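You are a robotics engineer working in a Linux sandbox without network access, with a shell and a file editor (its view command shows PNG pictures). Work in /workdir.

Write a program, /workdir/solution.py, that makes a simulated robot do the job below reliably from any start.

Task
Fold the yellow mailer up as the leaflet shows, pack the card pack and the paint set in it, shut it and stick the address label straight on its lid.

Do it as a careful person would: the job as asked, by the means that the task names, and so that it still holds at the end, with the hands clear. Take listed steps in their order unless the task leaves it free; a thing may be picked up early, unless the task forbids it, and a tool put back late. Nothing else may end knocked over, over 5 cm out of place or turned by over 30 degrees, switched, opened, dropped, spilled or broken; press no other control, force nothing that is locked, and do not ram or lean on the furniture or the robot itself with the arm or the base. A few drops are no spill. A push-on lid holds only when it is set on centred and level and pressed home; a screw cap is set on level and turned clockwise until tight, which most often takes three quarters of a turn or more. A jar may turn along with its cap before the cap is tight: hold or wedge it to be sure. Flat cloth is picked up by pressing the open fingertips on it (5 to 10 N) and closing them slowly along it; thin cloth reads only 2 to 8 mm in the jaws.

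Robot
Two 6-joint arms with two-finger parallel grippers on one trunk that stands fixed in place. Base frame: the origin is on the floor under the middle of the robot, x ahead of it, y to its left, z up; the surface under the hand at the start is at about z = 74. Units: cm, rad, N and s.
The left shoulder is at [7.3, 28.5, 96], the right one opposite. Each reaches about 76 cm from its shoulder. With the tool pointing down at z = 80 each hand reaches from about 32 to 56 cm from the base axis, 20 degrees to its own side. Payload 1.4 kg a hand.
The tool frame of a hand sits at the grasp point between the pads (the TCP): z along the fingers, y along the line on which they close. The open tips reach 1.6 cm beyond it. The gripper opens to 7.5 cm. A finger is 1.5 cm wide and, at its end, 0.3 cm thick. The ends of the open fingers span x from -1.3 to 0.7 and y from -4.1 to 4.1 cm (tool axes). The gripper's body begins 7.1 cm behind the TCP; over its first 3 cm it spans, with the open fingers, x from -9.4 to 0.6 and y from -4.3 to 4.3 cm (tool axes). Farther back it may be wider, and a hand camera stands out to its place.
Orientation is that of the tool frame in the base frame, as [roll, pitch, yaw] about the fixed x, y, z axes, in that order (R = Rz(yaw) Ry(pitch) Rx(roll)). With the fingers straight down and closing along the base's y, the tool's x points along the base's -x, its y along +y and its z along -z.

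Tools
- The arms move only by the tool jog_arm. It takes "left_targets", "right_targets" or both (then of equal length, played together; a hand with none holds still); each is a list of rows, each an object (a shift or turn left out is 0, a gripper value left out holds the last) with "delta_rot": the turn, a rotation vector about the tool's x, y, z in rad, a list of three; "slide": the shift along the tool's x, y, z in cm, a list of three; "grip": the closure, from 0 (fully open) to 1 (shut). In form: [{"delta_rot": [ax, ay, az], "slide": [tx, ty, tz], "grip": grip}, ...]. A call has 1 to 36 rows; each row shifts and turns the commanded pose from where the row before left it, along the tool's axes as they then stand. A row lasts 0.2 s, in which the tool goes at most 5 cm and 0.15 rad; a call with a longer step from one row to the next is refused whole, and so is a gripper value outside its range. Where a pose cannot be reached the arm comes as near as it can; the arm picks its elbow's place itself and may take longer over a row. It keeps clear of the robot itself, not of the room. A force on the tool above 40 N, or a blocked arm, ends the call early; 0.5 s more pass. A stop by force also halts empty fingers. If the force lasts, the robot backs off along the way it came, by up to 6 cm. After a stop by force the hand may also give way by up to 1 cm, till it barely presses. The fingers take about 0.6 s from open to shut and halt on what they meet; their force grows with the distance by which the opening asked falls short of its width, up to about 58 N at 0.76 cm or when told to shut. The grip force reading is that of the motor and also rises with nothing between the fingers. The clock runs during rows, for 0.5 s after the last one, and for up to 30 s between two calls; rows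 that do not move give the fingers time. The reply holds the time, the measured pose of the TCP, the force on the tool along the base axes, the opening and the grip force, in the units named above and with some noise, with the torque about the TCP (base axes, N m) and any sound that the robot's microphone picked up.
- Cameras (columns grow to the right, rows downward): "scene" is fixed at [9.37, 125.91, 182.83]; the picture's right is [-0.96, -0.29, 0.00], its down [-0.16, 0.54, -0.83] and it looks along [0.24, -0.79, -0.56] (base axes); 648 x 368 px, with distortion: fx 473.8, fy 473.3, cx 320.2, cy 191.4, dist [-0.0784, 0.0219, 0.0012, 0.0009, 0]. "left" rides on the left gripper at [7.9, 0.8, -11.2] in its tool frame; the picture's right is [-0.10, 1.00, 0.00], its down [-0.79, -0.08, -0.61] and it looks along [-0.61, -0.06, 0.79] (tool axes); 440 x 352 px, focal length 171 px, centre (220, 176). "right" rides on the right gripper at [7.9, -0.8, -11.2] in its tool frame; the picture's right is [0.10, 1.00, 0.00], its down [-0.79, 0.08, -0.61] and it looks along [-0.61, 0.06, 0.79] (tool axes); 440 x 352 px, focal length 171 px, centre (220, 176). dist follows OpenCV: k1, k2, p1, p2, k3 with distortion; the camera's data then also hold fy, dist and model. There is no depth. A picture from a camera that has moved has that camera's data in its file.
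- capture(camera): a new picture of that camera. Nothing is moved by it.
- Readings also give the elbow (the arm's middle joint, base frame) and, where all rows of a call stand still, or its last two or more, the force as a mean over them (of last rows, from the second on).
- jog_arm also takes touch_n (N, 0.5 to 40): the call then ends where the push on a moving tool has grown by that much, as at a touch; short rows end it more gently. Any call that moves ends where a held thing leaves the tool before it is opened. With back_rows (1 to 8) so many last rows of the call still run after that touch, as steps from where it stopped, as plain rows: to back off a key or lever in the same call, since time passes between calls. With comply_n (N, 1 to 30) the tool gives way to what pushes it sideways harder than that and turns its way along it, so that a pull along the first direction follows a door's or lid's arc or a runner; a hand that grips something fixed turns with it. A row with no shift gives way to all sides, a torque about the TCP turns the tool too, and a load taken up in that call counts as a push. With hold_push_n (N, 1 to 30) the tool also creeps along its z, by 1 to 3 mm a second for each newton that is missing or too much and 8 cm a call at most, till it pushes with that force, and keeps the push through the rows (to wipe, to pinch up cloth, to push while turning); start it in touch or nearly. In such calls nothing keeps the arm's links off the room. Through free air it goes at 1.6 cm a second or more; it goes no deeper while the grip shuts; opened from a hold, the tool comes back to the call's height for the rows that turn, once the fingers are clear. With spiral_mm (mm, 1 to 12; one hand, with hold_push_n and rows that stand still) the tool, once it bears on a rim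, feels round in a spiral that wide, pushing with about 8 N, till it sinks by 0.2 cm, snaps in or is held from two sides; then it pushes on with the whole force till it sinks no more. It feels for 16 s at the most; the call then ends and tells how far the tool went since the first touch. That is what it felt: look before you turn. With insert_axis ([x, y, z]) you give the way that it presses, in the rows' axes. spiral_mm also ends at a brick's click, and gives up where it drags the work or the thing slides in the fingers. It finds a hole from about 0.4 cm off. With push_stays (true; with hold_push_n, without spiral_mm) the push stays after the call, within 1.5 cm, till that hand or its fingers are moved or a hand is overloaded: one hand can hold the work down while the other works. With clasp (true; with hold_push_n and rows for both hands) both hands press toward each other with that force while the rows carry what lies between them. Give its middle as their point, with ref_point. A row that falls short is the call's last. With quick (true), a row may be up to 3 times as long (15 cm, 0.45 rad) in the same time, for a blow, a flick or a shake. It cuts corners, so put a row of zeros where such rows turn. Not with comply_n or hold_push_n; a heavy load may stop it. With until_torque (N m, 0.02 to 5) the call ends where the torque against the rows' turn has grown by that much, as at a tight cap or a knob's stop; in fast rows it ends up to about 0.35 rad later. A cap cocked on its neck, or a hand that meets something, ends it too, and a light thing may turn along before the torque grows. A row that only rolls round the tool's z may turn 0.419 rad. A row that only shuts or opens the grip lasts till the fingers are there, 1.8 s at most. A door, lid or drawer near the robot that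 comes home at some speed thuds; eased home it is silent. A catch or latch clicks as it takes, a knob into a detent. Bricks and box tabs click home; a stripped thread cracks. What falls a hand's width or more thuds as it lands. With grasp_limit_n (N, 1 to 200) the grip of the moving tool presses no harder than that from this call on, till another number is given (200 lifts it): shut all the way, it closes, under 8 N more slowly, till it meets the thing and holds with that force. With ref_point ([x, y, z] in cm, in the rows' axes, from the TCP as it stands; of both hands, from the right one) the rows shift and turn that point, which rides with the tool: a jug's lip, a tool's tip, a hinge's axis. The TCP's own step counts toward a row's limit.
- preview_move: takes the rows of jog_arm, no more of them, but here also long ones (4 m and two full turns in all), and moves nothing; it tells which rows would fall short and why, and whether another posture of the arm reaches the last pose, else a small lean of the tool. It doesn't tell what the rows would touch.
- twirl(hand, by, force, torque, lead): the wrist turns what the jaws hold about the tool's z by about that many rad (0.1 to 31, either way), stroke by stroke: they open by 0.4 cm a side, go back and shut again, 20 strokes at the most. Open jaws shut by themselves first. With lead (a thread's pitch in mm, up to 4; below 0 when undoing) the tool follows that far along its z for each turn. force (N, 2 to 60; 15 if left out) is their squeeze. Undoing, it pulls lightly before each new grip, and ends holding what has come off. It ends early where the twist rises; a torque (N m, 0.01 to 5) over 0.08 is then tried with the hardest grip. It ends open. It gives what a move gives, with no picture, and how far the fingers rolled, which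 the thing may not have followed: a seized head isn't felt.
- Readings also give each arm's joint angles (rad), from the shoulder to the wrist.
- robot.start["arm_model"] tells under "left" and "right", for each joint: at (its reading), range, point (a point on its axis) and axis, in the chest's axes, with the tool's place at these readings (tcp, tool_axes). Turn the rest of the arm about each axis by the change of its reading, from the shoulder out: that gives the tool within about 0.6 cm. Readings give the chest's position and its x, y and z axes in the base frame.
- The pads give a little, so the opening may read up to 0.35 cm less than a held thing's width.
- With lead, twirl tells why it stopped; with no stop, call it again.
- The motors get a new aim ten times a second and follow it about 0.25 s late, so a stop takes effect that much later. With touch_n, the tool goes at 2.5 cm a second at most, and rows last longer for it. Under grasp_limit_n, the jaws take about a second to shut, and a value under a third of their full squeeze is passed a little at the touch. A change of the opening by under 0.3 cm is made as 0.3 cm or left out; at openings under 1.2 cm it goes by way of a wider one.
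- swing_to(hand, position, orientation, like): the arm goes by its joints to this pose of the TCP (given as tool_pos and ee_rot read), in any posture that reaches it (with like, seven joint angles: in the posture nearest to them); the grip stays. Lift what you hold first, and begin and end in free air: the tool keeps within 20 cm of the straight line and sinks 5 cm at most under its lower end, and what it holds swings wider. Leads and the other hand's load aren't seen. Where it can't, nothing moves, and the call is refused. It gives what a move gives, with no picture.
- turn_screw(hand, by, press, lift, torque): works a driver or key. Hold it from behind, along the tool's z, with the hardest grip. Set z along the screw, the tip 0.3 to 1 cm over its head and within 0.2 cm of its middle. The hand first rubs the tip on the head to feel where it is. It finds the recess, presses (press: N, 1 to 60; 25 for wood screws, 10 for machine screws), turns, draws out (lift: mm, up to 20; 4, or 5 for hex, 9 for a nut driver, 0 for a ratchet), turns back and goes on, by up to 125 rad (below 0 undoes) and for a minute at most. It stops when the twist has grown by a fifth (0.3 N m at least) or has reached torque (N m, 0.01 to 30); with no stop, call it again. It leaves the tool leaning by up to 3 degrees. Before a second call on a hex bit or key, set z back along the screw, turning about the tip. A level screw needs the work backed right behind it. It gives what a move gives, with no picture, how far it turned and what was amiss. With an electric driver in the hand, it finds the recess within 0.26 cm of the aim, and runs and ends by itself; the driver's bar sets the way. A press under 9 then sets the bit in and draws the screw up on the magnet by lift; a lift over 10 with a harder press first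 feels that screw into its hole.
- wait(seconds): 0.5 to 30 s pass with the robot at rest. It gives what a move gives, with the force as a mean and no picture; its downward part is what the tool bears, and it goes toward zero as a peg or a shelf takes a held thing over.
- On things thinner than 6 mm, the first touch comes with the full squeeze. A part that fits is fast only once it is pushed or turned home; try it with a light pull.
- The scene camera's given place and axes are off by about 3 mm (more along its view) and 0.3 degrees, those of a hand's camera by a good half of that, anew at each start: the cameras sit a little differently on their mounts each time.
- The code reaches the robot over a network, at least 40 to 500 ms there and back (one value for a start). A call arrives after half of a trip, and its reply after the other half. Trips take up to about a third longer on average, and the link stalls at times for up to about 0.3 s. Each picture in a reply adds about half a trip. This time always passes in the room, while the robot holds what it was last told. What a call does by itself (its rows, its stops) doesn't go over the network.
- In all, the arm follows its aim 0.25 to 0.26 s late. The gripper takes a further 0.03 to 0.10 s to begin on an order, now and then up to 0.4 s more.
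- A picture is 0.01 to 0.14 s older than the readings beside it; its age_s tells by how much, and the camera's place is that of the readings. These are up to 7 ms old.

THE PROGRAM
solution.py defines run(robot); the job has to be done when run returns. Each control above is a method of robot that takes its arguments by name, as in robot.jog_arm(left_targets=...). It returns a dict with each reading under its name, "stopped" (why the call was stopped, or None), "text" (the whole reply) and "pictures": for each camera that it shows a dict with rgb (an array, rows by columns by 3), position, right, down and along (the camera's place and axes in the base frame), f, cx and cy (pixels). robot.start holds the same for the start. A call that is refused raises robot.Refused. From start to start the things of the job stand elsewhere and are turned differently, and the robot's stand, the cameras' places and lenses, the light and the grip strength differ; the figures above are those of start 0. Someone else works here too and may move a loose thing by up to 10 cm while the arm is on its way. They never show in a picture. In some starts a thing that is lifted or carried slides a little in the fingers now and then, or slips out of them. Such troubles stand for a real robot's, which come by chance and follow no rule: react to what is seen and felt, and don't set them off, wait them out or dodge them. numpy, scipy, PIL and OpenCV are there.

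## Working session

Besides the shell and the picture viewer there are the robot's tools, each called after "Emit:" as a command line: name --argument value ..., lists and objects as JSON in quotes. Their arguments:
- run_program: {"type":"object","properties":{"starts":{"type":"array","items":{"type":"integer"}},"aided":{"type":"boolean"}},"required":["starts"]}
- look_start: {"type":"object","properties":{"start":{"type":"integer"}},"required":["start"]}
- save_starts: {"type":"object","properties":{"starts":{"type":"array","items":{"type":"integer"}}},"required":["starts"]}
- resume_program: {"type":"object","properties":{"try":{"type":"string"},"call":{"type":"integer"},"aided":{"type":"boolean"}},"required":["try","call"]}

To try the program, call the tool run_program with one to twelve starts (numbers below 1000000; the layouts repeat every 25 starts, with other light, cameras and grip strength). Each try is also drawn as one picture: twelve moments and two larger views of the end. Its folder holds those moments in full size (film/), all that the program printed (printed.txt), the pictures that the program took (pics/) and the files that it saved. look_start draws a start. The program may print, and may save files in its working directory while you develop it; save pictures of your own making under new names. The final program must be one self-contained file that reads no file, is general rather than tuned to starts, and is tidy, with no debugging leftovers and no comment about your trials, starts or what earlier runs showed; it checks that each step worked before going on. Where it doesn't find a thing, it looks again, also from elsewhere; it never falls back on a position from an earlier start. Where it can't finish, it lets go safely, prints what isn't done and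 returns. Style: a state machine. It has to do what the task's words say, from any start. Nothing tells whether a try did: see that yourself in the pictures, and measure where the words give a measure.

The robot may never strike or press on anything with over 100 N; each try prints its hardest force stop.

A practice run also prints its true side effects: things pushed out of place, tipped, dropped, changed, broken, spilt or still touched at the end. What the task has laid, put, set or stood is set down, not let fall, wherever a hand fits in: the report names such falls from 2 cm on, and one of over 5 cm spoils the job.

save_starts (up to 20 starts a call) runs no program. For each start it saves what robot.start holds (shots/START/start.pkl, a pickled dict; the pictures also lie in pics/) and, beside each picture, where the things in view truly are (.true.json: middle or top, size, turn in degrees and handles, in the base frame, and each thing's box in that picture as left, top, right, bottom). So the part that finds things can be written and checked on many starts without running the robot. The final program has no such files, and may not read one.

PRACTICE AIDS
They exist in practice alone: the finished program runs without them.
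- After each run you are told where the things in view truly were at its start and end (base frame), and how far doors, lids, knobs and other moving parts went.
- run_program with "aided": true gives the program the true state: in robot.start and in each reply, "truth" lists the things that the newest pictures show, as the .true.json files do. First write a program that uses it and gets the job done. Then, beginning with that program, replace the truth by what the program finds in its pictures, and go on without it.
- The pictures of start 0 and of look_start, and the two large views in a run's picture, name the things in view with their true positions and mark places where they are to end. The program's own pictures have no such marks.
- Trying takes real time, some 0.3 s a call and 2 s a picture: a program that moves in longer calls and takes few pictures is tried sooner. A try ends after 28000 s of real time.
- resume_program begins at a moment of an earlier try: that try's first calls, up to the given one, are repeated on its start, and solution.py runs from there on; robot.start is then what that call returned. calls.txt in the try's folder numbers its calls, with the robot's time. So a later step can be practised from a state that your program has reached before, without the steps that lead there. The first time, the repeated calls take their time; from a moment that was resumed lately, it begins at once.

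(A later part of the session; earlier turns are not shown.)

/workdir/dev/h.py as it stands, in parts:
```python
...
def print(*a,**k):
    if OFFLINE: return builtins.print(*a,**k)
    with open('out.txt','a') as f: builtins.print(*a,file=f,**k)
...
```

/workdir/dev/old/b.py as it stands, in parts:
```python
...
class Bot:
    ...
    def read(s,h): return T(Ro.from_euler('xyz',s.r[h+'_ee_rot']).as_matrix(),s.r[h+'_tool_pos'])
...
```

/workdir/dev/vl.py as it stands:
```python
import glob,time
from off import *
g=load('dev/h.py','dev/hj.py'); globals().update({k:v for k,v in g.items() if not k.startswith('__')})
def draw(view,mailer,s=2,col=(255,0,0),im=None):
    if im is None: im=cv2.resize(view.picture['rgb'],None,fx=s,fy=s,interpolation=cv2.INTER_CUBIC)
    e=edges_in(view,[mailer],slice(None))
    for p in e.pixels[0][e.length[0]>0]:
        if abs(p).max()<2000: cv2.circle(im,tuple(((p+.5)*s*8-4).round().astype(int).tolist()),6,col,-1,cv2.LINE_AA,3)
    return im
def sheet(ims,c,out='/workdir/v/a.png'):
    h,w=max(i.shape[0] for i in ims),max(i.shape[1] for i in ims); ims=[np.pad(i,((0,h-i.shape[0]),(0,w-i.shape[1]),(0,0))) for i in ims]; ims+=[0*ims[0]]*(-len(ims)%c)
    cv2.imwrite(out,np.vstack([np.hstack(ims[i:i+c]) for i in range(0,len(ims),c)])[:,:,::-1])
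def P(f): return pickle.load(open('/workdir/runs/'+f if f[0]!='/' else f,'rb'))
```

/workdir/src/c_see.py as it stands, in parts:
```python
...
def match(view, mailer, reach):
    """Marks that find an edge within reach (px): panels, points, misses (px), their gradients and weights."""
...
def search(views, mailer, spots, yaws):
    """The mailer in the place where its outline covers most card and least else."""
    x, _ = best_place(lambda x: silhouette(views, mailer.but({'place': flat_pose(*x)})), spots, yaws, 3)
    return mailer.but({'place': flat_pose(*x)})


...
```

```bash
cd /workdir && cat > dev/flips.py <<'E'
import sys,re,glob
for f in sorted(sum((glob.glob('/workdir/runs/%s_*/out.txt'%r) for r in sys.argv[1:]),[])):
    L=open(f).read().split('\n'); out=[]
    for i,l in enumerate(L):
        if l.startswith(' > flip'):
            st=re.search(r'(left|right) \(\((.*?)\), (\d+)\)',l); res=[]
            for j in range(i+1,len(L)):
                if L[j].startswith((' > ','==','Could')): break
                m=re.search(r'o(\d\.\d+) lag[\d./]+ ?(\w+=\d+)?',L[j])
                if m and float(m.group(1))<7.3 and ' 0.' not in L[j].split('[')[1].split(']')[0][-5:]: res.append('%s/%s'%(m.group(1)[:3],(m.group(2) or '').split('=')[-1]))
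            out.append('%s(%s;%s) %s'%(st.group(1)[0],st.group(2).replace(' ',''),st.group(3),' '.join(res)))
    print(f[14:-8],' | '.join(out)[:330])
E
python3 dev/flips.py 070 071
```

```text
070_start0 r(-4.5,0,-1;48) 5.7/51 | r(1,12,1;48) 5.0/51 | r(1,-25,-1;48) 3.9/5 | r(2,12,1;48) 5.7/51 | r(-2,-25,-1;48) 
070_start1 r(-4.5,-25,-1;48) 4.6/14 5.5/65 | r(0,25,1;48) 5.0/50 | l(1,-25,-1;48) 6.6/ 4.9/53 | r(2,12,1;48) 5.7/52 | l(-2,-25,-1;48)  | l(-2,-25,-1;48)  | l(-2,-12,-1;48) 5.7/53
070_start11 r(-4.5,-25,-1;48) 4.2/12 5.6/62 | r(-1,25,1;42) 5.0/46 | l(-1,-25,-1;36) 4.9/38 5.0/53 | r(0,12,1;48) 4.3/8 5.4/62 | l(0,-12,-1;48) 5.6/49
070_start15 r(-2,0,1;48) 5.7/53 | l(4.5,12,1;48)  | l(4.5,12,1;48) 4.3/7 5.6/58 | r(-1,25,1;48) 4.9/53 | r(0,-25,-1;48)  | l(0,-12,-1;48) 5.4/52
070_start2 r(-4.5,-25,-1;48) 4.3/ 4.3/ 5.7/52 | r(1,12,1;48) 5.0/51 | r(1,-25,-1;48)  | r(0,12,1;48) 4.3/11 5.3/64 | r(-2,-12,-1;48) 5.7/51
070_start21 r(-4.5,-25,-1;48) 4.3/13 5.5/63 | l(-1,25,1;48)  | l(-1,-12,-1;48) 5.0/52 | l(2,12,1;48)  | l(-2,-12,-1;48) 5.7/52
070_start6 r(-4.5,0,-1;36) 4.6/12 5.5/51 | r(1,12,1;48) 5.0/51 | r(1,-25,-1;48) 4.9/51 | r(2,12,1;48) 6.3/ 4.2/ 6.4/ 4.3/ 4.7/ 4.2/ | r(2,12,1;48)  | r(2,12,1;48)  | r(2,12,1;48)  | r(2,12,1;48) 
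070_start8 r(-4.5,0,-1;48) 4.6/9 5.6/55 | l(0,25,1;48)  | l(1,-25,-1;48) 4.9/51 | l(2,12,1;48) 4.4/ 5.7/50 | l(0,-12,-1;48) 5.3/51
071_start10 l(4.5,25,1;48) 4.5/ 4.5/ 4.3/ 4.5/8 | l(4.5,25,1;48) 5.6/58 | r(0,12,1;48) 5.0/52 | r(-1,-12,-1;48) 4.9/50 | r(2,12,1;48) 5.7/52 | r(-2,-12,-1;48) 5.7/51
071_start14 r(-4.5,-25,-1;48) 4.4/ 4.4/ 4.4/ 4.4/ | r(-4.5,-25,-1;48) 4.5/ 4.3/ 4.4/ 4.4/ | r(4.5,-25,-1;48) 4.4/ 4.6/ 4.4/ 4.4/ | r(4.5,-25,-1;48) 4.2/ 4.4/ 4.5/ 4.4/ | r(4.5,-25,-1;48) 4.4/ 4.3/ 4.3/ 4.6/
071_start4 r(4.5,-12,-1;48) 4.3/3 5.5/54 | l(0,25,1;48) 4.2/6 | l(1,-25,-1;48) 4.9/50 | r(-2,12,1;48) 4.3/60 5.0/50 | l(-2,-12,-1;48) 5.7/50 4.2/86
071_start7 l(4.5,25,1;48) 4.5/10 5.6/59 | r(1,0,1;48) 4.0/3 5.0/60 | r(-1,0,-1;48) 5.0/50 | r(2,12,1;48) 5.7/52 | r(0,-12,-1;48) 5.3/52
```

```bash
cd /workdir && grep -nE "STIFFNESS =|FRICTION =|LIMITS =|^TIP|CARD" src/a_geo.py | head -6 | cut -c1-200; f=runs/071_start4/out.txt; n=$(grep -n "Could not roll" $f | head -1 | cut -d: -f1); m=$(grep -n "CK.*raise the back wall" $f | head -1 | cut -d: -f1); sed -n "${m},${n}p" $f | grep -vE "^#[0-9]+ [0-9]+s . \[[^]]*\] m\[[^]]*\] [0-9.]+° F \[[^]]*\] o[0-9.]+( lag[0-9./]+)? *$" | sed -E 's/ F \[[^]]*\]//; s/ lag[0-9./]+//' | cut -c1-165 | head -70
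```

```text
130:TIP = 1.6
132:LIMITS = np.array([[-2.58, 3.02], [-1.536, 2.06], [0.035, 3.054],
134:STIFFNESS = vec(80, 80, 80, 10, 10, 10)
135:FRICTION = np.radians([0.15, 0.5, 0.35, 0.3, 0.28, 0.33])
231:CARD = 0.3
260:    return {name: (parent, vec(*crease, CARD / 2), vec(*away, 0), np.array(outline, float))
== CK 307 raise the back wall t=517 fr=66 Ri=56 Rbe=54 Lfe=94 Rfe=-11 Lo=50 Lr=-2 Li=11 Lbe=92
 > pinch a flap left ((5, 15, 1), 2.4, 62.5, (fr=89)) cost 1.0 k3 Li/cam:2.2 trunk/body:10.0
 LOOK #312 527s cpu0.6 fit 0.45 off 0.14 -0.00 0.1° | fr=66 Rfe=-11 Ri=56 Lfe=94 Lbe=92 Lo=49 Lr=-2 Li=11 | ERR Rfe 0>0(-11) 
#314 532s l [-5 -7.1 3.9] m[0.03 0.15 0.13] 0.3° o0.62 |box -0.2 0.5 0.0 -0° t0 
#315 534s l [-5 -7.1 3.8] m[0.03 0.12 0.1 ] 0.4° o0.29 fr=63 |box -0.2 0.5 0.0 -0° t0 
#316 534s l [-5 -7.3 3.8] m[0.04 0.34 0.28] 1.1° o0.26 |box -0.2 0.4 0.0 -0° t0 
#318 538s l [-5.1 -5.7 4.3] m[-0.06 0.3 0.32] 1.3° o0.26 fr=88 |box -0.2 0.3 0.0 -0° t0 
#319 539s l [-5 -5.7 4.2] m[0.04 0.3 0.27] 0.6° o0.26 |box -0.2 0.3 0.0 -0° t0 
 > pinch a flap right ((0, -20, 1), 2.8, 72.5, (ba=62)) cost 1.2 k3 Rfe/cam:2.2 trunk/cam:3.3
#320 542s r [12.4 11.3 9 ] m[-0.43 0.12 0.58] 1.5° o4.64 |box -0.2 0.3 0.0 -0° t0 
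 LOOK #322 542s cpu0.3 fit 0.41 off -0.01 -0.13 0.0° | fr=88 Rbe=54 Ri=56 Lfe=94 Lbe=92 Lo=49 Lr=-2 Li=11 | ERR  
#327 549s r [10.1 8.6 2.4] m[-1.01 -0.42 0.17] 3.0° o0.21 Rbe=69 
#328 550s r [9.8 8.4 2.8] m[-0.07 -0.56 -0.11] 1.7° o0.19 Rbe=72 fr=90 ba=-2 |box 0.1 0.1 0.1 -0° t2 
#330 556s r [9.9 4.9 3.9] m[0.08 -0.04 -0.24] 0.4° o0.19 ba=61 
#331 558s r [10.7 7.2 3.2] m[-0.04 -0.27 -0.49] 0.8° o0.19 Rbe=53 fr=88 ba=29 
#332 560s r [10.8 7.3 3.3] m[0.08 -0.17 -0.4 ] 0.9° o3.01 ba=23 
 LOOK #335 562s cpu0.4 fit 0.30 off -0.01 0.17 -0.0° | fr=88 Rbe=53 Ri=56 Lfe=94 Lbe=92 Lo=49 Li=11 | ERR  
 > pinch a flap right ((0, -30, 1), 2.8, 71, (ba=79)) cost 1.9 k3 trunk/cam:1.9 Rfe/cam:2.6
 LOOK #338 564s cpu0.4 fit 0.33 off -0.06 -0.01 0.1° | fr=88 Rbe=53 Ri=56 Lfe=94 Lbe=92 Lo=49 Li=11 | ERR  
#342 570s r [10.8 8 3.3] m[-0.1 0.15 -0.11] 0.5° o1.74 Rbe=58 
#343 571s r [10.2 8 3.6] m[-1.02 0.15 0.23] 2.5° o0.27 Rbe=68 ba=20 
#344 572s r [9.8 7.8 4 ] m[-0.17 0.29 -0.06] 1.3° o0.21 Rbe=71 |box 0.2 0.0 0.1 -1° t2 
#346 576s r [9.9 4.2 3.9] m[-0.1 0.5 0.14] 1.2° o0.21 ba=76 
#347 580s r [10.5 7.5 3.8] m[-0.32 0.63 -0.16] 2.1° o0.21 Rbe=53 ba=36 
#348 581s r [10.7 7.2 3.8] m[-0.18 0.33 -0.15] 0.7° o3.01 ba=30 
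 LOOK #351 583s cpu0.7 fit 0.36 off -0.02 0.11 -0.2° | fr=88 Rbe=53 Ri=56 Lfe=94 Lbe=92 Lo=49 Li=11 | ERR Li 6>4(11) 
 > pinch a flap right ((0, -30, 1), 2.8, 70, (ba=79)) cost 1.8 k3 trunk/cam:2.2 Rfe/cam:2.5
 LOOK #354 585s cpu0.3 fit 0.37 off -0.09 -0.06 -0.1° | fr=88 Rbe=53 Ri=56 Lfe=94 Lbe=92 Lo=49 Li=11 | ERR Li 4>2(11) 
#357 590s r [10.8 7.6 3.2] m[-0.09 0.13 -0.36] 0.3° o1.50 Rbe=56 
#358 591s r [10.2 7.5 3.5] m[-0.94 0 -0.1 ] 1.9° o0.29 Rbe=67 ba=27 
#359 592s r [9.8 7.4 3.7] m[-0.19 0.25 -0.45] 1.2° o0.21 Rbe=70 
#361 597s r [9.9 4.2 3.6] m[-0.11 0.51 -0.08] 1.2° o0.21 ba=76 
#362 600s r [10.5 7.3 3.6] m[-0.35 0.47 -0.34] 2.0° o0.21 Rbe=53 ba=36 
#363 602s r [10.7 6.9 3.5] m[-0.09 0.11 -0.43] 0.8° o3.01 ba=33 
 LOOK #366 603s cpu0.4 fit 0.32 off -0.00 0.15 -0.2° | fr=88 Rbe=53 Ri=56 Lfe=94 Lbe=92 Lo=49 Li=11 | ERR Li 2>3(11) 
 > pinch a flap right ((0, -40, 1), 2.8, 69.9, (ba=87)) cost 1.7 k3 trunk/cam:1.9 Rfe/cam:3.0
 LOOK #369 606s cpu0.3 fit 0.33 off -0.06 0.01 -0.1° | fr=88 Rbe=53 Ri=56 Lfe=94 Lbe=92 Lo=49 Li=11 | ERR  
#372 611s r [10.9 7.4 3.6] m[-0.04 0.19 -0.13] 0.3° o1.47 Rbe=55 
#373 612s r [10.3 7.3 4 ] m[-0.91 0.08 0.22] 2.1° o0.27 Rbe=67 ba=30 
#374 613s r [10 7.1 4.3] m[-0.09 0.31 0.01] 1.3° o0.21 Rbe=70 fr=90 |box 0.2 0.0 0.1 -0° t2 
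#376 617s r [10 3.6 3.5] m[-0.06 0.44 0.11] 2.0° o0.21 Rbe=71 fr=88 
#377 620s r [10.6 7.1 4 ] m[-0.35 0.64 -0.03] 2.2° o0.21 Rbe=53 ba=40 
#378 622s r [10.9 6.6 3.9] m[-0.02 0.12 -0.1 ] 0.4° o3.01 ba=36 
 LOOK #381 624s cpu0.4 fit 0.25 off 0.01 0.10 -0.3° | fr=88 Rbe=53 Ri=56 Lfe=94 Lbe=92 Lo=49 Li=11 | ERR Li 7>4(11) 
 > pinch a flap right ((0, -30, 1), 2.8, 69.1, (ba=87)) cost 1.6 k3 table/cam:1.8 trunk/cam:1.9
 LOOK #384 626s cpu0.3 fit 0.26 off -0.06 0.01 0.0° | fr=88 Rbe=53 Ri=56 Lfe=94 Lbe=92 Lo=49 Li=11 | ERR  
#387 631s r [10.6 7.2 3.9] m[-0.26 0.17 0.05] 0.4° o1.41 Rbe=60 
#388 632s r [10.2 7.1 4 ] m[-0.79 0.03 0.23] 1.6° o0.24 Rbe=67 
#389 633s r [9.9 6.9 4.4] m[-0.12 0.21 0.12] 0.9° o0.21 Rbe=69 ba=33 |box 0.1 -0.1 0.1 -1° t2 
#392 641s r [10.6 6.8 3.9] m[-0.18 0.28 -0.16] 1.4° o0.21 Rbe=54 ba=42 
#393 642s r [10.7 6.8 4 ] m[-0.06 0.29 -0.06] 0.1° o3.01 ba=39 
 LOOK #396 644s cpu0.4 fit 0.22 off 0.02 0.10 -0.0° | fr=88 Rbe=54 Ri=56 Lfe=94 Lbe=92 Lo=49 Li=12 | ERR  
 > pinch a flap right ((0, -40, 1), 2.8, 71.3, (ba=95)) cost 2.1 k3 trunk/cam:1.5 fr/finger10:1.6
 LOOK #399 646s cpu0.3 fit 0.26 off -0.06 -0.00 0.1° | fr=88 Rbe=54 Ri=56 Lfe=94 Lbe=92 Lo=49 Li=12 | ERR  
#403 652s r [10.4 6.6 3.9] m[-0.76 -0.27 0.01] 1.9° o0.29 Rbe=68 ba=35 
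#404 653s r [10 6.4 4.2] m[-0.01 0 -0.14] 1.4° o0.21 Rbe=71 
#408 658s l [-4.8 -5.9 4.2] m[0.23 0.11 0.28] 0.7° o2.94 fr=80 ba=37 |box 0.5 0.2 0.0 0° t0 
#409 660s l [-6.7 -6.2 10.6] m[0.07 -0.03 -0.1 ] 0.4° o2.94 Rbe=73 |box 0.6 0.1 0.0 0° t0 
#410 664s l [-23.9 -16.2 19.4] m[0.09 -0.09 -0.06] 0.4° o0.00 |box 0.7 0.1 0.0 0° t0 
#411 668s r [10.3 2.8 2.9] m[0.34 0.1 -0.05] 1.4° o0.21 ba=92 |box 0.7 -0.4 -0.1 1° t0 
#412 669s r [10.2 2.7 2.9] m[0.2 0.09 0.07] 1.7° o0.21 |box 0.7 -0.4 0.0 1° t0 
== CK 412 roll the first side wall over t=669 fr=79 Ri=56 Rbe=74 Lfe=94 Rfe=-10 Lo=49 Li=12 ba=92 Lbe=92
#413 670s r [10.3 3.3 3.2] m[0.29 0.17 -0.1 ] 1.7° o0.21 ba=85 |box 0.7 -0.4 -0.1 1° t0 
 > roll a side wall left (35, 50) cost 0.7 k7 Lfe/cam:2.4 table/cam:4.4
#414 673s l [-20.2 -2.3 9.3] m[0.08 0.07 0.11] 0.2° o1.20 |box 0.7 -0.5 -0.1 1° t0 
 LOOK #416 673s cpu1.2 fit 0.16 off 0.04 -0.03 0.4° | fr=79 ba=84 Rfe=-10 Rbe=74 Ri=56 Lo=49 Li=12 | ERR fr 89>73(79) Rfe 0>0(-10) 
#419 678s l [-14.7 0.4 7.4] m[-0.05 -0.1 -0.2 ] 0.4° o4.05 Li=22 Lr=0 Lo=61 
#420 679s l [-11.4 0.8 6.9] m[0.03 0.34 0.63] 1.4° o4.54 Li=31 Lo=82 
#421 680s l [-10.3 0.7 6.5] m[-0.03 0.16 0.32] 0.6° o4.54 Lr=3 Li=38 Lo=90 
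#422 681s l [-9.5 0.6 6 ] m[-0.29 0.11 0.27] 0.8° o4.26 Lr=8 Li=62 Lbe=100 
```

```bash
cd /workdir && cat > dev/seat <<'E'
#!/bin/bash
# seat run nth : log of the nth roll, short
awk -v N=$2 '/^ > roll a side/{n++} n==N{print; if(/^Could|^== CK|^END/)exit}' /workdir/runs/$1/out.txt | sed -E 's/ F \[([-0-9]+) +([-0-9]+) +([-0-9]+) *\]/ F\1,\2,\3/; s/ lag[0-9./]+//; s/ [0-9]+s / /; s/ [0-9.]+° F/ F/; s/ t0//; s/\|box/b/' | cut -c1-135
E
chmod +x dev/seat; dev/seat 071_start4 1 | sed -n 9,48p
```

```text
#422 l [-9.5 0.6 6 ] m[-0.29 0.11 0.27] F-2,-1,3 o4.26 Lr=8 Li=62 Lbe=100 
#423 l [-8.4 0.1 5.4] m[-0.02 -0.38 -0.06] F0,1,-0 o4.58 Lr=10 Li=88 
#424 l [-7.8 0.3 4.7] m[-0.05 -0.24 -0.24] F-2,2,1 o4.59 Li=99 Lbe=98 
#425 l [-7.8 0.4 4.4] m[0 -0.34 -0.2 ] F-1,-1,1 o3.87 Li=114 Lbe=96 
#426 l [-8 0.7 4 ] m[0.03 -0.28 -0.23] F-1,0,1 o3.14 Li=130 Lfe=90 Lbe=92 
#427 l [-8.3 1.3 4 ] m[-0.04 0.01 -0.06] F-2,0,0 o2.67 Lr=16 b -0.2 0.4 -0.1 -2° 
#428 l [-8.4 1.5 3.8] m[-0 -0.02 0 ] F-1,-1,3 o2.34 Li=126 Lr=25 b -0.3 0.6 -0.1 -3° 
#429 l [-8.8 1.4 3.6] m[0.1 -0.08 0.01] F-1,0,7 o0.83 Li=124 Lr=55 Lbe=90 b -0.2 0.5 -0.1 -3° 
 tab 7.76 0.59 #430 jaws 1.50>1.42 grip 6 Fz 5 Lr=47 
#431 r [9.9 2.8 3 ] m[-0.11 0.22 0.13] F-1,4,10 o0.21 Li=122 Rbe=68 Lr=50 Lw=-3 b -0.2 0.4 0.0 -3° 
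#432 l [-8.7 1.5 3.5] m[0.05 0.13 0.09] F-2,-3,2 o1.70 Li=120 Lr=47 b -0.1 0.4 0.0 -4° 
#433 l [-8.5 3.3 2.1] m[0.72 -0.07 0.28] F0,-2,6 o3.38 Lr=41 ba=92 b -0.1 0.4 -0.1 -4° 
 tab 6.73 0.90 #434 jaws 3.40>3.38 grip 0 Fz 6  
#435 l [-8.4 3.4 2.1] m[0.86 -0.01 0.31] F1,-1,12 o3.38 b -0.1 0.4 -0.1 -4° 
#436 l [-8.2 3.4 2.1] m[1.06 -0 0.27] F1,-2,19 o3.38 Li=116 Lr=44 b -0.1 0.4 -0.1 -4° 
#437 l [-8.1 3 1.5] m[1.15 -0.37 -0.25] F0,-3,27 o3.38 Li=113 Lr=48 b -0.1 0.4 -0.1 -4° 
#439 l [-8.5 3.5 2.2] m[0.73 0.05 0.35] F1,-1,3 o3.36 Li=108 Lr=53 b -0.1 0.4 -0.1 -4° 
#441 r [9.8 2.9 2.9] m[-0.17 0.27 0.05] F3,1,12 o0.21 Li=121 Lr=56 b -0.1 0.5 -0.1 -4° 
 tab 8.46 0.45 #441 jaws 1.02>1.09 grip 4 Fz 1  
#442 l [-8.8 3.5 1.9] m[0.41 0.13 0.15] F-1,-3,10 o1.10 b -0.1 0.5 -0.1 -4° 
#443 l [-8.6 3.6 1.9] m[0.67 0.17 0.14] F-0,-2,18 o1.09 Lr=58 b -0.1 0.5 -0.1 -4° 
#444 l [-8.5 3.5 1.8] m[0.77 0.09 0 ] F-0,-4,24 o1.07 b -0.1 0.5 -0.1 -4° 
 tab 8.70 0.40 #446 jaws 0.00>0.88 grip 56 Fz 25 Li=118 Lr=62 
 tab 7.97 0.40 #448 jaws 1.60>1.58 grip 0 Fz 24 Li=108 Lr=65 
#450 l [-8.9 3.5 1.8] m[0.31 0.14 0.05] F1,-1,2 o1.58 Li=106 Lr=68 b -0.2 0.5 -0.1 -4° 
#451 l [-9.2 3 1.8] m[0.05 -0.35 0.01] F0,-1,5 o3.46 Li=103 Lr=66 b -0.2 0.5 -0.1 -4° 
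 tab 7.51 0.46 #452 jaws 3.40>3.46 grip 1 Fz 5  
#453 l [-9.1 3.1 1.8] m[0.11 -0.26 0 ] F0,-2,12 o3.46 b -0.2 0.5 -0.1 -4° 
#454 l [-8.9 3.1 1.8] m[0.36 -0.29 -0.05] F-0,-2,20 o3.46 Li=101 b -0.2 0.5 -0.1 -4° 
#455 l [-8.8 2.8 1.3] m[0.44 -0.64 -0.45] F-0,-1,25 o3.46 Li=98 Lr=71 b -0.2 0.5 -0.1 -4° 
#457 l [-9.3 3.1 1.7] m[-0.09 -0.25 -0.05] F-0,-5,5 o3.46 Li=95 Lr=74 b -0.2 0.5 -0.1 -4° 
#459 r [9.8 3 3 ] m[-0.19 0.4 0.11] F-1,3,9 o0.21 Li=111 Lr=69 b -0.1 0.5 0.0 -3° 
 tab 8.69 0.32 #459 jaws 1.02>0.86 grip 45 Fz 1  
#460 l [-8.9 3.2 1.8] m[0.35 -0.15 -0.04] F-2,-5,14 o0.86 b -0.1 0.5 -0.1 -3° 
#461 l [-8.6 3.3 1.8] m[0.61 -0.13 -0.03] F-3,-6,21 o0.86 b -0.1 0.5 -0.1 -3° 
#462 l [-8.7 3 1.3] m[0.58 -0.35 -0.54] F-3,-7,27 o0.86 b -0.1 0.5 -0.1 -3° 
#463 l [-8.6 3 1.2] m[0.66 -0.42 -0.58] F-1,-5,26 o0.86 b -0.1 0.5 -0.1 -3° 
 tab 8.70 0.32 #465 jaws 0.00>0.86 grip 45 Fz 26  
 tab 7.83 0.32 #467 jaws 1.60>1.66 grip 6 Fz 27 Li=98 Lr=74 
#469 l [-8.8 3.3 1.8] m[0.44 -0.15 -0.03] F-1,-3,6 o1.63 b -0.1 0.5 -0.1 -3° 
```

```bash
cd /workdir && cat > dev/seats.py <<'E'
import sys,re,glob
for f in sorted(sum((glob.glob('/workdir/runs/%s_*/out.txt'%r) for r in sys.argv[1:]),[])):
    L=open(f).read().split('\n'); A={}; out=None
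    for l in L:
        if not l.startswith(' >'):
            for k,v in re.findall(r'(\w+)=(-?\d+)',l.split('| ERR')[0]): A[k]=v
        if l.startswith(' > roll'): out=[]; side='L' if 'left' in l else 'R'
        if out is None: continue
        m=re.match(r' tab (\S+) (\S+) #(\d+) jaws (\S+)>(\S+) grip (\S+)',l)
        if m and m.group(4) in('1.02','0.00'): out.append('%s/%s%s'%(m.group(1),m.group(2)[1:],'o'+m.group(5) if m.group(4)=='0.00' else ''))
        if 'SOUND' in l: out.append('CLICK(fr%s ba%s)'%(A.get('fr'),A.get('ba')))
        if l.startswith(('Could','== CK','END')): print(f[14:-8],side,' '.join(out)[:150],'end',' '.join(k+A.get(k,'?') for k in('fr','ba',side+'o',side+'r',side+'i',side+'fe',side+'be'))); out=None
E
python3 dev/seats.py 070 071; grep -n "SOUND" runs/070_start1/out.txt | head -3
```

```text
070_start0 L 8.50/.32 8.70/.33o0.85 8.51/.32 8.70/.24o0.86 CLICK(fr83 ba90) end fr88 ba89 Lo90 Lr88 Li92 Lfe90 Lbe90
070_start0 R 8.69/.32 CLICK(fr90 ba89) 8.70/.19o0.86 end fr90 ba89 Ro90 Rr85 Ri94 Rfe90 Rbe90
070_start1 R 8.64/.34 8.71/.23o0.90 CLICK(fr82 ba88) end fr82 ba89 Ro90 Rr81 Ri100 Rfe90 Rbe90
070_start1 L 8.45/.32 8.70/.30o0.87 8.63/.31 CLICK(fr91 ba88) 8.70/.08o0.87 end fr91 ba89 Lo90 Lr89 Li91 Lfe90 Lbe90
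070_start11 L 8.70/.32 CLICK(fr84 ba89) 8.71/.18o0.88 end fr84 ba90 Lo90 Lr88 Li92 Lfe90 Lbe90
070_start11 R 8.54/.32 CLICK(fr90 ba89) 8.71/.17o0.88 end fr90 ba89 Ro90 Rr83 Ri96 Rfe90 Rbe90
070_start15 L 8.37/.43 8.70/.32o0.86 8.69/.35 8.70/.25o0.88 CLICK(fr80 ba92) end fr88 ba90 Lo90 Lr85 Li95 Lfe90 Lbe90
070_start15 R 8.52/.32 CLICK(fr91 ba90) 8.70/.07o0.86 end fr91 ba89 Ro90 Rr89 Ri91 Rfe90 Rbe90
070_start2 L  end fr83 ba76 Lo90 Lr48 Li122 Lfe89 Lbe89
070_start2 L 8.48/.43 8.70/.31o0.85 8.54/.33 8.69/.31o0.85 8.51/.32 8.70/.31o0.88 8.50/.32 8.70/.31o0.88 end fr83 ba91 Lo88 Lr69 Li106 Lfe89 Lbe89
070_start2 L 8.69/.35 8.70/.31o0.85 8.59/.32 8.70/.30o0.85 8.69/.33 8.70/.30o0.85 8.70/.33 CLICK(fr83 ba92) 8.70/.20o0.88 end fr83 ba90 Lo90 Lr88 Li93 Lfe90 Lbe90
070_start2 R 8.69/.35 CLICK(fr91 ba88) 8.70/.19o0.88 end fr91 ba89 Ro90 Rr81 Ri98 Rfe90 Rbe90
070_start21 R 8.69/.31 8.70/.32o0.85 8.67/.32 CLICK(fr82 ba90) 8.71/.17o0.87 end fr88 ba90 Ro90 Rr88 Ri92 Rfe90 Rbe89
070_start21 L 8.51/.32 CLICK(fr91 ba88) 8.70/.09o0.87 end fr91 ba89 Lo90 Lr87 Li92 Lfe90 Lbe90
070_start8 R 8.57/.32 8.70/.30o0.87 CLICK(fr83 ba90) end fr88 ba90 Ro90 Rr90 Ri91 Rfe90 Rbe90
070_start8 L 8.55/.32 8.71/.30o0.84 8.57/.32 CLICK(fr89 ba89) 8.70/.18o0.87 end fr89 ba89 Lo90 Lr81 Li98 Lfe90 Lbe90
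071_start10 L 8.45/.45 8.70/.32o0.84 8.36/.32 8.70/.31o0.86 8.46/.32 8.70/.31o0.86 8.46/.32 8.69/.31o0.89 nan/an 8.44/.73o0.00 nan/an 10.04/.38o0.00 end fr68 ba92 Lo28 Lr41 Li64 Lfe52 Lbe90
071_start4 L 8.46/.45 8.70/.40o0.88 8.69/.32 8.70/.32o0.86 8.55/.32 8.71/.30o0.88 8.69/.31 8.70/.31o0.93 8.59/.32 8.71/.30o0.91 8.69/.31 8.69/.31o0.93 end fr83 ba92 Lo90 Lr71 Li110 Lfe90 Lbe90
071_start4 L 8.55/.34 8.70/.31o0.85 8.51/.32 8.70/.31o0.85 8.51/.32 8.70/.31o0.86 8.38/.32 8.70/.31o0.86 8.70/.32 8.70/.32o0.85 8.40/.32 8.71/.30o0.85 end fr81 ba92 Lo90 Lr71 Li109 Lfe90 Lbe90
071_start4 L 8.15/.42 8.70/.31o0.86 8.61/.32 8.70/.30o0.86 8.69/.31 8.71/.30o0.90 8.69/.30 8.71/.30o0.88 8.69/.32 8.70/.30o0.88 8.43/.32 8.71/.32o0.86 end fr80 ba92 Lo90 Lr69 Li109 Lfe90 Lbe90
071_start4 L 8.28/.32 8.70/.31o0.86 8.61/.32 8.70/.30o0.86 8.53/.32 8.69/.32o0.85 8.48/.32 CLICK(fr82 ba92) end fr88 ba90 Lo90 Lr84 Li96 Lfe90 Lbe90
071_start4 R 8.69/.31 CLICK(fr90 ba88) end fr90 ba89 Ro90 Rr82 Ri98 Rfe90 Rbe90
071_start7 L 8.14/.51 8.69/.43o0.90 8.48/.36 8.70/.34o0.94 8.50/.32 8.70/.30o0.92 8.54/.32 8.70/.30o0.94 8.69/.32 8.71/.32o0.90 8.56/.32 8.70/.25o0.90 CLICK(fr81 b end fr87 ba90 Lo90 Lr81 Li99 Lfe90 Lbe88
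071_start7 R 8.50/.32 8.71/.23o0.84 CLICK(fr88 ba89) end fr89 ba89 Ro90 Rr88 Ri92 Rfe90 Rbe90
364:  SOUND #400 heard: click, click
456:  SOUND #499 heard: click, click
```

```bash
cd /workdir && dev/seat 070_start11 1 | awk '/jaws 1.50/{p=1} p' | head -16; echo; dev/seat 071_start4 5 | awk '/jaws 3.40/{p=1} p' | head -12; sed -n 231,262p src/a_geo.py | cut -c1-170
```

```text
 tab 7.92 0.55 #495 jaws 1.50>1.33 grip 4 Fz 5 Li=122 Lr=50 
#496 r [10 2.6 2.9] m[-0.18 -0.08 0.02] F-0,2,8 o0.21 b -0.4 0.1 -0.1 -2° 
#497 l [-9 0.4 2.3] m[0 -0 0.02] F-0,-1,3 o1.61 b -0.4 0.1 -0.1 -2° 
#498 l [-8.6 3.3 2.2] m[0.69 -0.14 0.36] F-1,-4,6 o3.46 Li=116 Lr=39 ba=89 b -0.4 0.1 -0.1 -2° 
 tab 6.32 1.16 #499 jaws 3.40>3.46 grip 0 Fz 6  
#500 l [-8.5 3.2 2.1] m[0.79 -0.18 0.29] F0,-1,11 o3.46 Li=112 Lr=43 b -0.4 0.1 -0.1 -2° 
#501 l [-8.3 3.2 1.9] m[0.96 -0.24 0.08] F0,-3,20 o3.46 Li=96 Lo=88 Lr=60 b -0.4 0.1 -0.1 -2° 
#502 l [-8.1 3 1.5] m[1.15 -0.44 -0.32] F1,-4,26 o3.43 Li=70 Lr=85 b -0.4 0.1 -0.1 -2° 
#504 l [-8.4 3.3 1.8] m[0.86 -0.08 -0.02] F-0,-5,6 o3.46 b -0.4 0.1 -0.1 -2° 
#506 r [10.2 2.6 2.8] m[-0.01 -0.09 -0.03] F3,-0,4 o0.21 Lo=90 Li=111 Lr=69 b -0.3 0.1 -0.1 -2° 
 tab 8.70 0.32 #506 jaws 1.02>0.94 grip 3 Fz 3  
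#507 l [-9.2 3.4 1.8] m[0.05 -0.03 0.04] F-0,-2,9 o0.94 b -0.3 0.1 -0.1 -2° 
#508 l [-9 3.4 1.8] m[0.22 -0.04 -0.04] F0,0,17 o0.94 Li=103 Lr=77 b -0.3 0.1 0.0 -2° 
  SOUND #509 heard: click, click
#509 l [-9.1 3 1.4] m[0.19 -0.36 -0.36] F1,-2,24 o0.94 Li=100 Lr=80 b -0.3 0.1 0.0 -2° 
 tab 8.71 0.18 #511 jaws 0.00>0.88 grip 57 Fz 25  

 tab 6.84 0.94 #1183 jaws 3.40>3.38 grip 0 Fz 5  
#1184 r [8.5 3.4 2.1] m[-0.71 0.03 0.28] F-1,-1,12 o3.38 Ri=120 Rr=41 
#1185 r [8.4 3.5 2 ] m[-0.8 0.06 0.23] F-1,-1,19 o3.38 Ro=89 Ri=107 Rr=55 
#1186 r [8.4 3.2 1.5] m[-0.88 -0.24 -0.25] F-5,-1,20 o3.34 Ri=80 Rr=81 
#1188 r [8.4 3.5 1.8] m[-0.81 0.12 0.04] F-0,1,1 o3.38 Ri=82 Rr=78 
 tab 8.69 0.31 #1189 jaws 1.02>0.98 grip 2 Fz 2 Ri=110 Rr=70 
#1190 r [8.8 3.6 1.9] m[-0.41 0.15 0.07] F-3,-1,9 o0.96 Ri=108 Rr=72 b -0.2 0.3 -0.1 1° 
#1191 r [8.8 3.5 1.8] m[-0.48 0.14 0.05] F-4,2,14 o0.96 Ri=105 Rr=76 b -0.2 0.3 -0.1 1° 
  SOUND #1192 heard: click, click
#1192 r [8.8 3.3 1.6] m[-0.45 -0.09 -0.17] F-2,-1,21 o0.96 Ri=99 Rr=81 b -0.2 0.3 -0.1 1° 
#1194 r [8.7 3.6 1.8] m[-0.56 0.18 -0.02] F-1,-1,0 o1.63 Ri=96 Rr=83 
#1195 l [-8.7 1 10.5] m[-0.12 0.17 -0.15] F-1,-1,-2 o2.96 Lr=80 Li=99 
CARD = 0.3


def mirrored(half):
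    return half + [(-x, y) for x, y in half[::-1]]


def mailer_panels():
    """name: (parent, middle of the crease, direction away from it, outline)."""
    panels = {
        'base': (None, (0, 0), (0, 1), mirrored([(9.32, -5.91), (9.32, 5.91)])),
        'front': ('base', (0, -5.91), (0, -1), mirrored([(8.99, -11.95), (8.99, -5.91)])),
        'back': ('base', (0, 5.91), (0, 1), mirrored([(8.99, 5.91), (8.99, 11.97)])),
        'lid': ('back', (0, 11.97), (0, 1), mirrored([(8.22, 11.97), (8.22, 23.46)])),
        'tuck': ('lid', (0, 23.46), (0, 1), mirrored(
            [(7.75, 23.46), (7.75, 27), (7.5, 27.9), (6.7, 28.65), (5.6, 28.95)]))}
    ear = [(8.99, 6.15), (14.5, 6.15), (14.5, 10.15), (12.3, 11.65), (8.99, 11.85)]
    pairs = {
        'front ear': ('front', (8.99, -9), [(x, -y) for x, y in ear[::-1]]),
        'back ear': ('back', (8.99, 9), ear),
        'wing': ('lid', (8.22, 18.5), [(8.22, 12.05), (9.5, 12.6), (11, 13.7), (12.4, 15.5), (13.4, 17.1),
                                       (13.45, 19), (13.3, 21.1), (8.22, 22.9)]),
        'outer': ('base', (9.32, 0), [(9.32, -5.95), (15.44, -5.95), (15.44, 5.95), (9.32, 5.95)]),
        'rim': ('outer', (15.44, 0), [(15.44, -5.65), (16.11, -5.65), (16.11, 5.65), (15.44, 5.65)]),
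        'inner': ('rim', (16.11, 0), [(16.11, -5.65), (22, -5.35), (22, 5.35), (16.11, 5.65)])}
    for s in (1, -1):
        for name, (parent, (x, y), outline) in pairs.items():
            panels[name, s] = ((parent, s) if parent in pairs else parent, (s * x, y), (s, 0),
                               [(s * a, b) for a, b in outline[::s]])
    return {name: (parent, vec(*crease, CARD / 2), vec(*away, 0), np.array(outline, float))
            for name, (parent, crease, away, outline) in panels.items()}
```

```bash
cd /workdir && cat > dev/part <<'E'
#!/bin/bash
# part run "from" [nth] : log from the nth match to the next state, short
awk -v N=${3:-1} -v P="$2" '$0~P{n++; if(n==N){print;next}} n==N{print; if(/^Could|^== CK|^END/)exit}' /workdir/runs/$1/out.txt | sed -E 's/ F \[([-0-9]+) +([-0-9]+) +([-0-9]+) *\]/ F\1,\2,\3/; s/ lag[0-9./]+//; s/ [0-9]+s / /; s/ [0-9.]+° F/ F/; s/ t0//; s/\|box/b/; s/ cpu[0-9.]+//; s/ m\[[^]]*\]//' | cut -c1-${W:-150}
E
chmod +x dev/part; dev/part 071_start7 "CK.*shut the lid"; dev/part 071_start4 "CK.*shut the lid" | grep -E "li=|LOOK|>"
```

```text
== CK 717 shut the lid t=1024 Lfe=90 Lr=77 Li=102 Lo=90 Rfe=90 fr=90 Lbe=90 Ro=90 Rr=86 Ri=94 Rbe=90 ba=91 Lw=87 tu=56 Rw=94
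 > shut the lid right (1, 29) cost 2.1 k5 Lw/finger12:2.6 table/finger0:10.5
#718 r [0.3 4.8 24.4] F3,-2,-2 o5.52 
 LOOK #720 fit 0.32 off 0.06 0.11 -0.3° | tu=56 Rw=94 Lw=87 | ERR  
#721 r [-0.1 5.3 22 ] F-1,-0,1 o4.94 
#722 r [-0 4.7 20.7] F-3,2,1 o5.90 tu=67 li=3 
#723 r [-0 4.1 19.5] F-3,3,3 o6.19 tu=86 li=6 
#724 r [0.1 3.4 18.1] F2,-1,3 o5.59 tu=100 li=9 
#725 r [0.1 3.1 16.8] F1,-1,4 o4.96 tu=115 
#726 r [-0.1 2.2 14.7] F1,1,5 o3.78 tu=132 li=12 
#727 r [-0.1 1.9 13.7] F1,-0,3 o2.31 tu=148 li=19 
#728 r [-0.1 0.5 11.9] F-2,2,5 o2.31 tu=152 li=34 
#729 r [0 -1.1 10.1] F-3,2,3 o2.31 tu=150 li=54 
#730 r [-0 -1.7 8.9] F-1,1,3 o2.31 li=64 
#731 r [-0 -2.1 7.5] F-1,1,3 o2.62 tu=146 li=73 
#732 r [-0 -3.7 8.7] F0,0,3 o6.11 tu=103 li=69 
#733 r [-0 -4.1 7.1] F0,0,3 o6.11 li=84 tu=96 
#734 r [-0 -4.1 6.3] F0,1,9 o6.11 li=91 tu=89 Lw=89 
#735 r [0 -4.1 6.3] F0,0,16 o6.11 
#737 r [0.3 -4.5 14.2] F2,-2,-2 o6.11 
#738 r [25.5 -7.1 19.4] F-1,1,-0 o0.00 
 LOOK #740 fit 0.70 off 0.04 0.04 0.2° | li=91 Rw=94 | ERR  
== CK 740 stick the label on t=1053 Lfe=90 Lr=77 Li=102 Lo=90 Rfe=90 fr=89 Lbe=90 Ro=90 Rr=86 Ri=94 Rbe=90 ba=91 Lw=89 li=91 tu=89 Rw=94
 > shut the lid left (-1, 29) cost 2.1 k5 Rw/finger12:2.6 table/finger0:10.5
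 LOOK #1340 fit 0.52 off 0.03 -0.06 -0.3° | tu=55 Rw=95 Lw=89 | ERR  
#1345 l [0 5.3 20.6] F0,1,-0 o6.05 tu=67 li=2 
#1346 l [0 4.7 19.5] F4,5,3 o6.05 tu=87 li=4 
#1347 l [-0 3.7 18.2] F0,-1,3 o5.54 tu=99 li=9 
#1348 l [-0.1 3 16.5] F1,1,3 o4.93 tu=115 li=11 ba=91 
#1349 l [0 2.2 14.8] F1,1,5 o3.74 tu=130 li=13 
#1350 l [0 1.9 13.9] F-2,-2,6 o2.21 tu=147 li=20 
#1351 l [0.1 0.1 11.7] F3,2,5 o2.30 tu=150 li=38 
#1352 l [-0.1 -1 10.3] F3,1,4 o2.30 li=52 
#1353 l [0 -1.8 8.7] F2,-0,4 o2.30 li=65 
#1354 l [-0.1 -2 7.5] F1,-1,4 o2.42 tu=148 li=74 
#1355 l [0.2 -3.4 8.4] F1,1,2 o5.98 tu=103 li=71 
#1356 l [0.3 -3.8 6.8] F2,3,4 o5.98 li=86 tu=94 
#1357 l [0.3 -3.8 6.2] F1,1,11 o5.98 li=91 tu=89 
 LOOK #1363 fit 0.66 off 0.26 -0.05 0.1° | Rw=95 Lw=89 | ERR  
== CK 1363 stick the label on t=2042 fr=89 Rr=79 Ri=100 Ro=90 Rbe=90 Lfe=90 Rfe=90 Lo=90 Rw=95 Lr=78 Li=102 ba=91 Lbe=90 li=91 Lw=89 tu=89
```

```bash
cd /workdir && dev/part 071_start7 "CK.*stick the label" | head -30; dev/part 071_start4 "CK.*stick the label" | tail -12;  dev/part 071_start4 "CK.*press the label" | tail -5
```

```text
== CK 740 stick the label on t=1053 Lfe=90 Lr=77 Li=102 Lo=90 Rfe=90 fr=89 Lbe=90 Ro=90 Rr=86 Ri=94 Rbe=90 ba=91 Lw=89 li=91 tu=89 Rw=94
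 NOTICE #740 label True true 49.7 19.1 -101 z81.5 off -0.15 0.21 -2.2° dz0.0 in box frame -26.31 -0.75 3.0°
 > take the label left (46, 0, -1) cost 1.5 k4 Rw/finger9:4.2 table/finger0:6.7
#741 l [-26.8 -6.3 11.9] F-1,-0,2 o6.51 
 LOOK #743 fit 0.68 off 0.07 -0.03 -0.1° |  | ERR  
 NOTICE #743 label True true 49.7 19.1 -101 z81.5 off 0.26 0.35 -0.2° dz0.0 in box frame -26.31 -0.65 2.8°
#744 l [-26.5 -4.2 9.7] F0,-2,1 o6.51 
#745 l [-26.2 -4 9.9] F-1,-1,0 o6.51 
#746 l [-26.2 -3.9 9.9] F-1,-0,2 o6.51 
#747 l [-26.2 -3.9 10 ] F1,3,-1 o6.51 
#748 l [-26.3 -2.7 8.4] F-1,-2,2 o6.51 
 tab 8.57 0.24 #749 jaws 0.00>0.04 grip 22 Fz -0  stopped in row 1 (left hand): the held thing left the tool; the comman
#751 l [-26.4 -0.3 13.1] F1,-1,-2 o0.04 
#752 l [-26.4 -0.3 17.1] F1,0,-1 o0.04 
#753 l [-0.3 0.1 15 ] F-3,-2,-1 o0.04 
 LOOK #755 fit 0.63 off 0.12 0.03 0.1° |  | ERR  
#756 l [-0.2 0.1 13.2] F-1,-1,2 o0.04 
#757 l [-0.4 0 12.9] F-2,-1,0 o0.04 
#758 l [-0.3 -0.1 12.9] F0,2,0 o0.04 
#759 l [-0.3 -2.4 7.3] F0,0,1 o0.04 
#760 l [-0.4 -2.4 7.4] F1,1,-0 o2.25 b -0.1 -0.4 -0.1 -0° 
#761 l [-0.4 -6.5 10.9] F1,1,-2 o2.25 li=66 tu=104 b -0.3 -5.6 -0.1 2° 
 LOOK #763 fit 0.22 off 0.23 0.04 -1.3° |  | ERR  
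 NOTICE #763 label False true 39.6 -4.7 -102 z83.2 off None in box frame -0.57 0.69 0.2°
#764 l [-32.5 -15.4 19.5] F1,3,0 o0.00 b -1.3 -0.1 -0.1 -0° 
#765 r [4.1 10.1 14 ] F3,-4,-1 o0.00 b -1.3 -0.1 -0.1 -0° 
 NOTICE #766 label False true 39.6 -3.5 -104 z82.8 off 22.32 32.88 -77.7° dz-1.3 in box frame -0.64 0.45 0.3°
#767 r [20.1 29.1 14.4] F0,2,1 o0.00 b -1.3 -0.1 -0.1 -0° 
 NOTICE #768 label False true 39.6 -3.5 -104 z82.8 off -2.33 -1.17 -17.7° dz-2.5 in box frame -0.64 0.45 -0.1°
#769 r [-0.6 -2.2 12.9] F-2,3,-0 o0.00 b -1.3 -0.1 -0.1 -0° 
#1374 l [-37.7 -4.5 16.6] F0,1,-2 o0.03 
#1375 l [0.2 -1 14.7] F-0,0,1 o0.03 
 LOOK #1377 fit 0.65 off 0.30 -0.21 0.1° |  | ERR  
#1378 l [0.2 -1 12.4] F-0,0,1 o0.03 b -0.3 0.2 -0.1 -0° 
#1379 l [0.2 -1 12.3] F-1,-2,-0 o0.03 b -0.3 0.2 -0.1 -0° 
#1380 l [0.3 -1.1 12.4] F0,1,-1 o0.03 b -0.3 0.2 -0.1 -0° 
#1381 l [0.3 -1.1 12.4] F0,2,-2 o0.03 b -0.3 0.2 -0.1 -0° 
#1382 l [0.4 -2.8 7.6] F-2,-1,0 o0.03 li=90 b -0.3 0.2 0.0 -0° 
#1383 l [0.3 -2.6 7.9] F1,1,-2 o2.19 li=88 tu=92 
#1384 l [0.3 -6.7 12 ] F1,1,-3 o2.19 tu=96 li=83 b -0.3 -0.3 -0.1 -0° 
 LOOK #1386 fit 0.50 off 0.19 -0.28 -0.1° |  | ERR  
== CK 1386 press the label down t=2075 fr=89 Rr=79 Ri=100 Ro=90 Rbe=90 Lfe=90 Rfe=90 Lo=90 Rw=95 Lr=78 Li=102 ba=91 Lbe=90 li=83 Lw=89 tu=96
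#1399 r [0.4 -3.5 13.2] F0,-0,-2 o4.38 
#1400 r [29.7 -5.1 19.4] F0,3,0 o0.00 
 LOOK #1402 fit 0.62 off 0.18 -0.14 -0.1° |  | ERR  
 NOTICE #1402 label True true 41.1 -1.0 -98 z80.2 off 0.15 -0.15 -0.2° dz0.1 in box frame -0.03 0.20 0.9°
END None t=2116
```

```bash
cd /workdir && dev/part 071_start4 "CK.*fold the right wing" | grep -vE "^#[0-9]+ [lr] \[[^]]*\] F[-0-9,]+ o[0-9.]+ *$"; dev/part 071_start10 "CK.*raise the back wall" | grep -E "LOOK|>|Could" | sed -E 's/\|.*\| ERR/ERR/' | head -12
```

```text
== CK 1265 fold the right wing t=1864 fr=90 Rr=81 Ri=98 Ro=90 Rbe=90 Lfe=90 Rfe=90 Lo=90 Lr=80 Li=100 ba=90 Lbe=90
 > sweep a flap round right ((0.6/0.0, 0, -60), (1, 4), 156) cost 2.4 k5 li/finger1:1.6 j6:8.0
  best [ 0.3 -0.3 -0.3 -0.3 -0.3] left (xy -9.0 -2.2 yaw -90 tilt 48, 5) other:-0.3 fr/finger4:0.7
 > hold the mailer down left (xy -9.0 -0.2 yaw -90 tilt 48, 5) cost 0.9 k1 fr/finger7:1.9 table/finger0:4.1
 LOOK #1268 fit 0.41 off 0.22 0.12 0.5° |  | ERR tu 14>13(-0) 
 > sweep a flap round right ((0.6/0.4, 0, -90), (1, 4), 156) cost 2.5 k5 li/finger1:1.5 j6:1.7
 LOOK #1273 fit -0.23 -0.02 off 0.12 0.10 0.4° |  | ERR tu 13>13(-0) 
Could not fold the right wing: the mailer does not look as it should.
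 > pinch a flap left ((5, 15, 1), 2.4, 64.4, (fr=89)) cost 1.0 k4 Li/cam:2.0 trunk/cam:5.9
 LOOK #319 fit 0.49 off 0.10 -0.04 0.4° ERR  
 > pinch a flap right ((1, -0, 1), 2.8, 72.2, (ba=54)) cost 1.9 k3 Rfe/cam:1.3 table/cam:2.1
 LOOK #329 fit 0.35 off -0.12 -0.01 -0.1° ERR  
 LOOK #340 fit 0.36 off 0.05 0.00 -0.0° ERR  
 > pinch a flap right ((1, -20, 1), 2.8, 71.7, (ba=71)) cost 1.5 k3 Rfe/cam:2.1 table/cam:2.8
 LOOK #343 fit 0.31 off -0.12 -0.07 -0.2° ERR  
 LOOK #357 fit 0.33 off 0.09 -0.02 -0.4° ERR  
 > pinch a flap right ((1, -20, 1), 2.8, 70.3, (ba=71)) cost 2.0 k3 Rfe/cam:1.9 table/cam:2.7
 LOOK #360 fit 0.36 off 0.03 -0.03 -0.4° ERR  
 LOOK #371 fit 0.33 off 0.06 0.01 -0.3° ERR  
 > pinch a flap right ((1, -30, 1), 2.8, 68.2, (ba=79)) cost 2.0 k0 j4:1.7 reach:3.2
```

```bash
cd /workdir && dev/part 071_start10 "CK.*raise the back wall" | grep -E "ba=" | grep -v LOOK | sed -E 's/.*o[0-9.]+ //' | tr '\n' ';' | cut -c1-700; echo; cat dev/sl.py | cut -c1-200; python3 dev/sl.py 071_start4:1273 2>&1 | tail -3
```

```text
 > pinch a flap right ((1, -0, 1), 2.8, 72.2, (ba=54)) cost 1.9 k3 Rfe/cam:1.3 table/cam:2.1;ba=54 ;ba=24 ;ba=20 ; > pinch a flap right ((1, -20, 1), 2.8, 71.7, (ba=71)) cost 1.5 k3 Rfe/cam:2.1 table/cam:2.8;ba=72 ;ba=35 ;ba=29 ; > pinch a flap right ((1, -20, 1), 2.8, 70.3, (ba=71)) cost 2.0 k3 Rfe/cam:1.9 table/cam:2.7;ba=36 ;ba=32 ; > pinch a flap right ((1, -30, 1), 2.8, 68.2, (ba=79)) cost 2.0 k0 j4:1.7 reach:3.2;ba=40 ;ba=35 ; > pinch a flap right ((0, -30, 1), 2.8, 67.3, (ba=79)) cost 1.6 k3 Rfe/cam:2.4 board/cam:3.5;ba=40 ;ba=37 ; > pinch a flap right ((0, -30, 1), 2.8, 66.9, (ba=87)) cost 1.8 k3 board/cam:1.5 table/cam:1.8;ba=45 ;ba=40 ;

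from vl import *
ims=[]
for f in sys.argv[1:]:
    run,n=f.split(':'); d=P('%s/look_%04d.pkl'%(run,int(n)))
    for pic,cam in zip(d['pics'],d['cams']):
        v=View(pic,cam); im=draw(v,Mailer(*d['true']),2,(0,0,255)); ims.append(draw(v,Mailer(*d['got']),2,(255,0,0),im))
sheet(ims,2)
```

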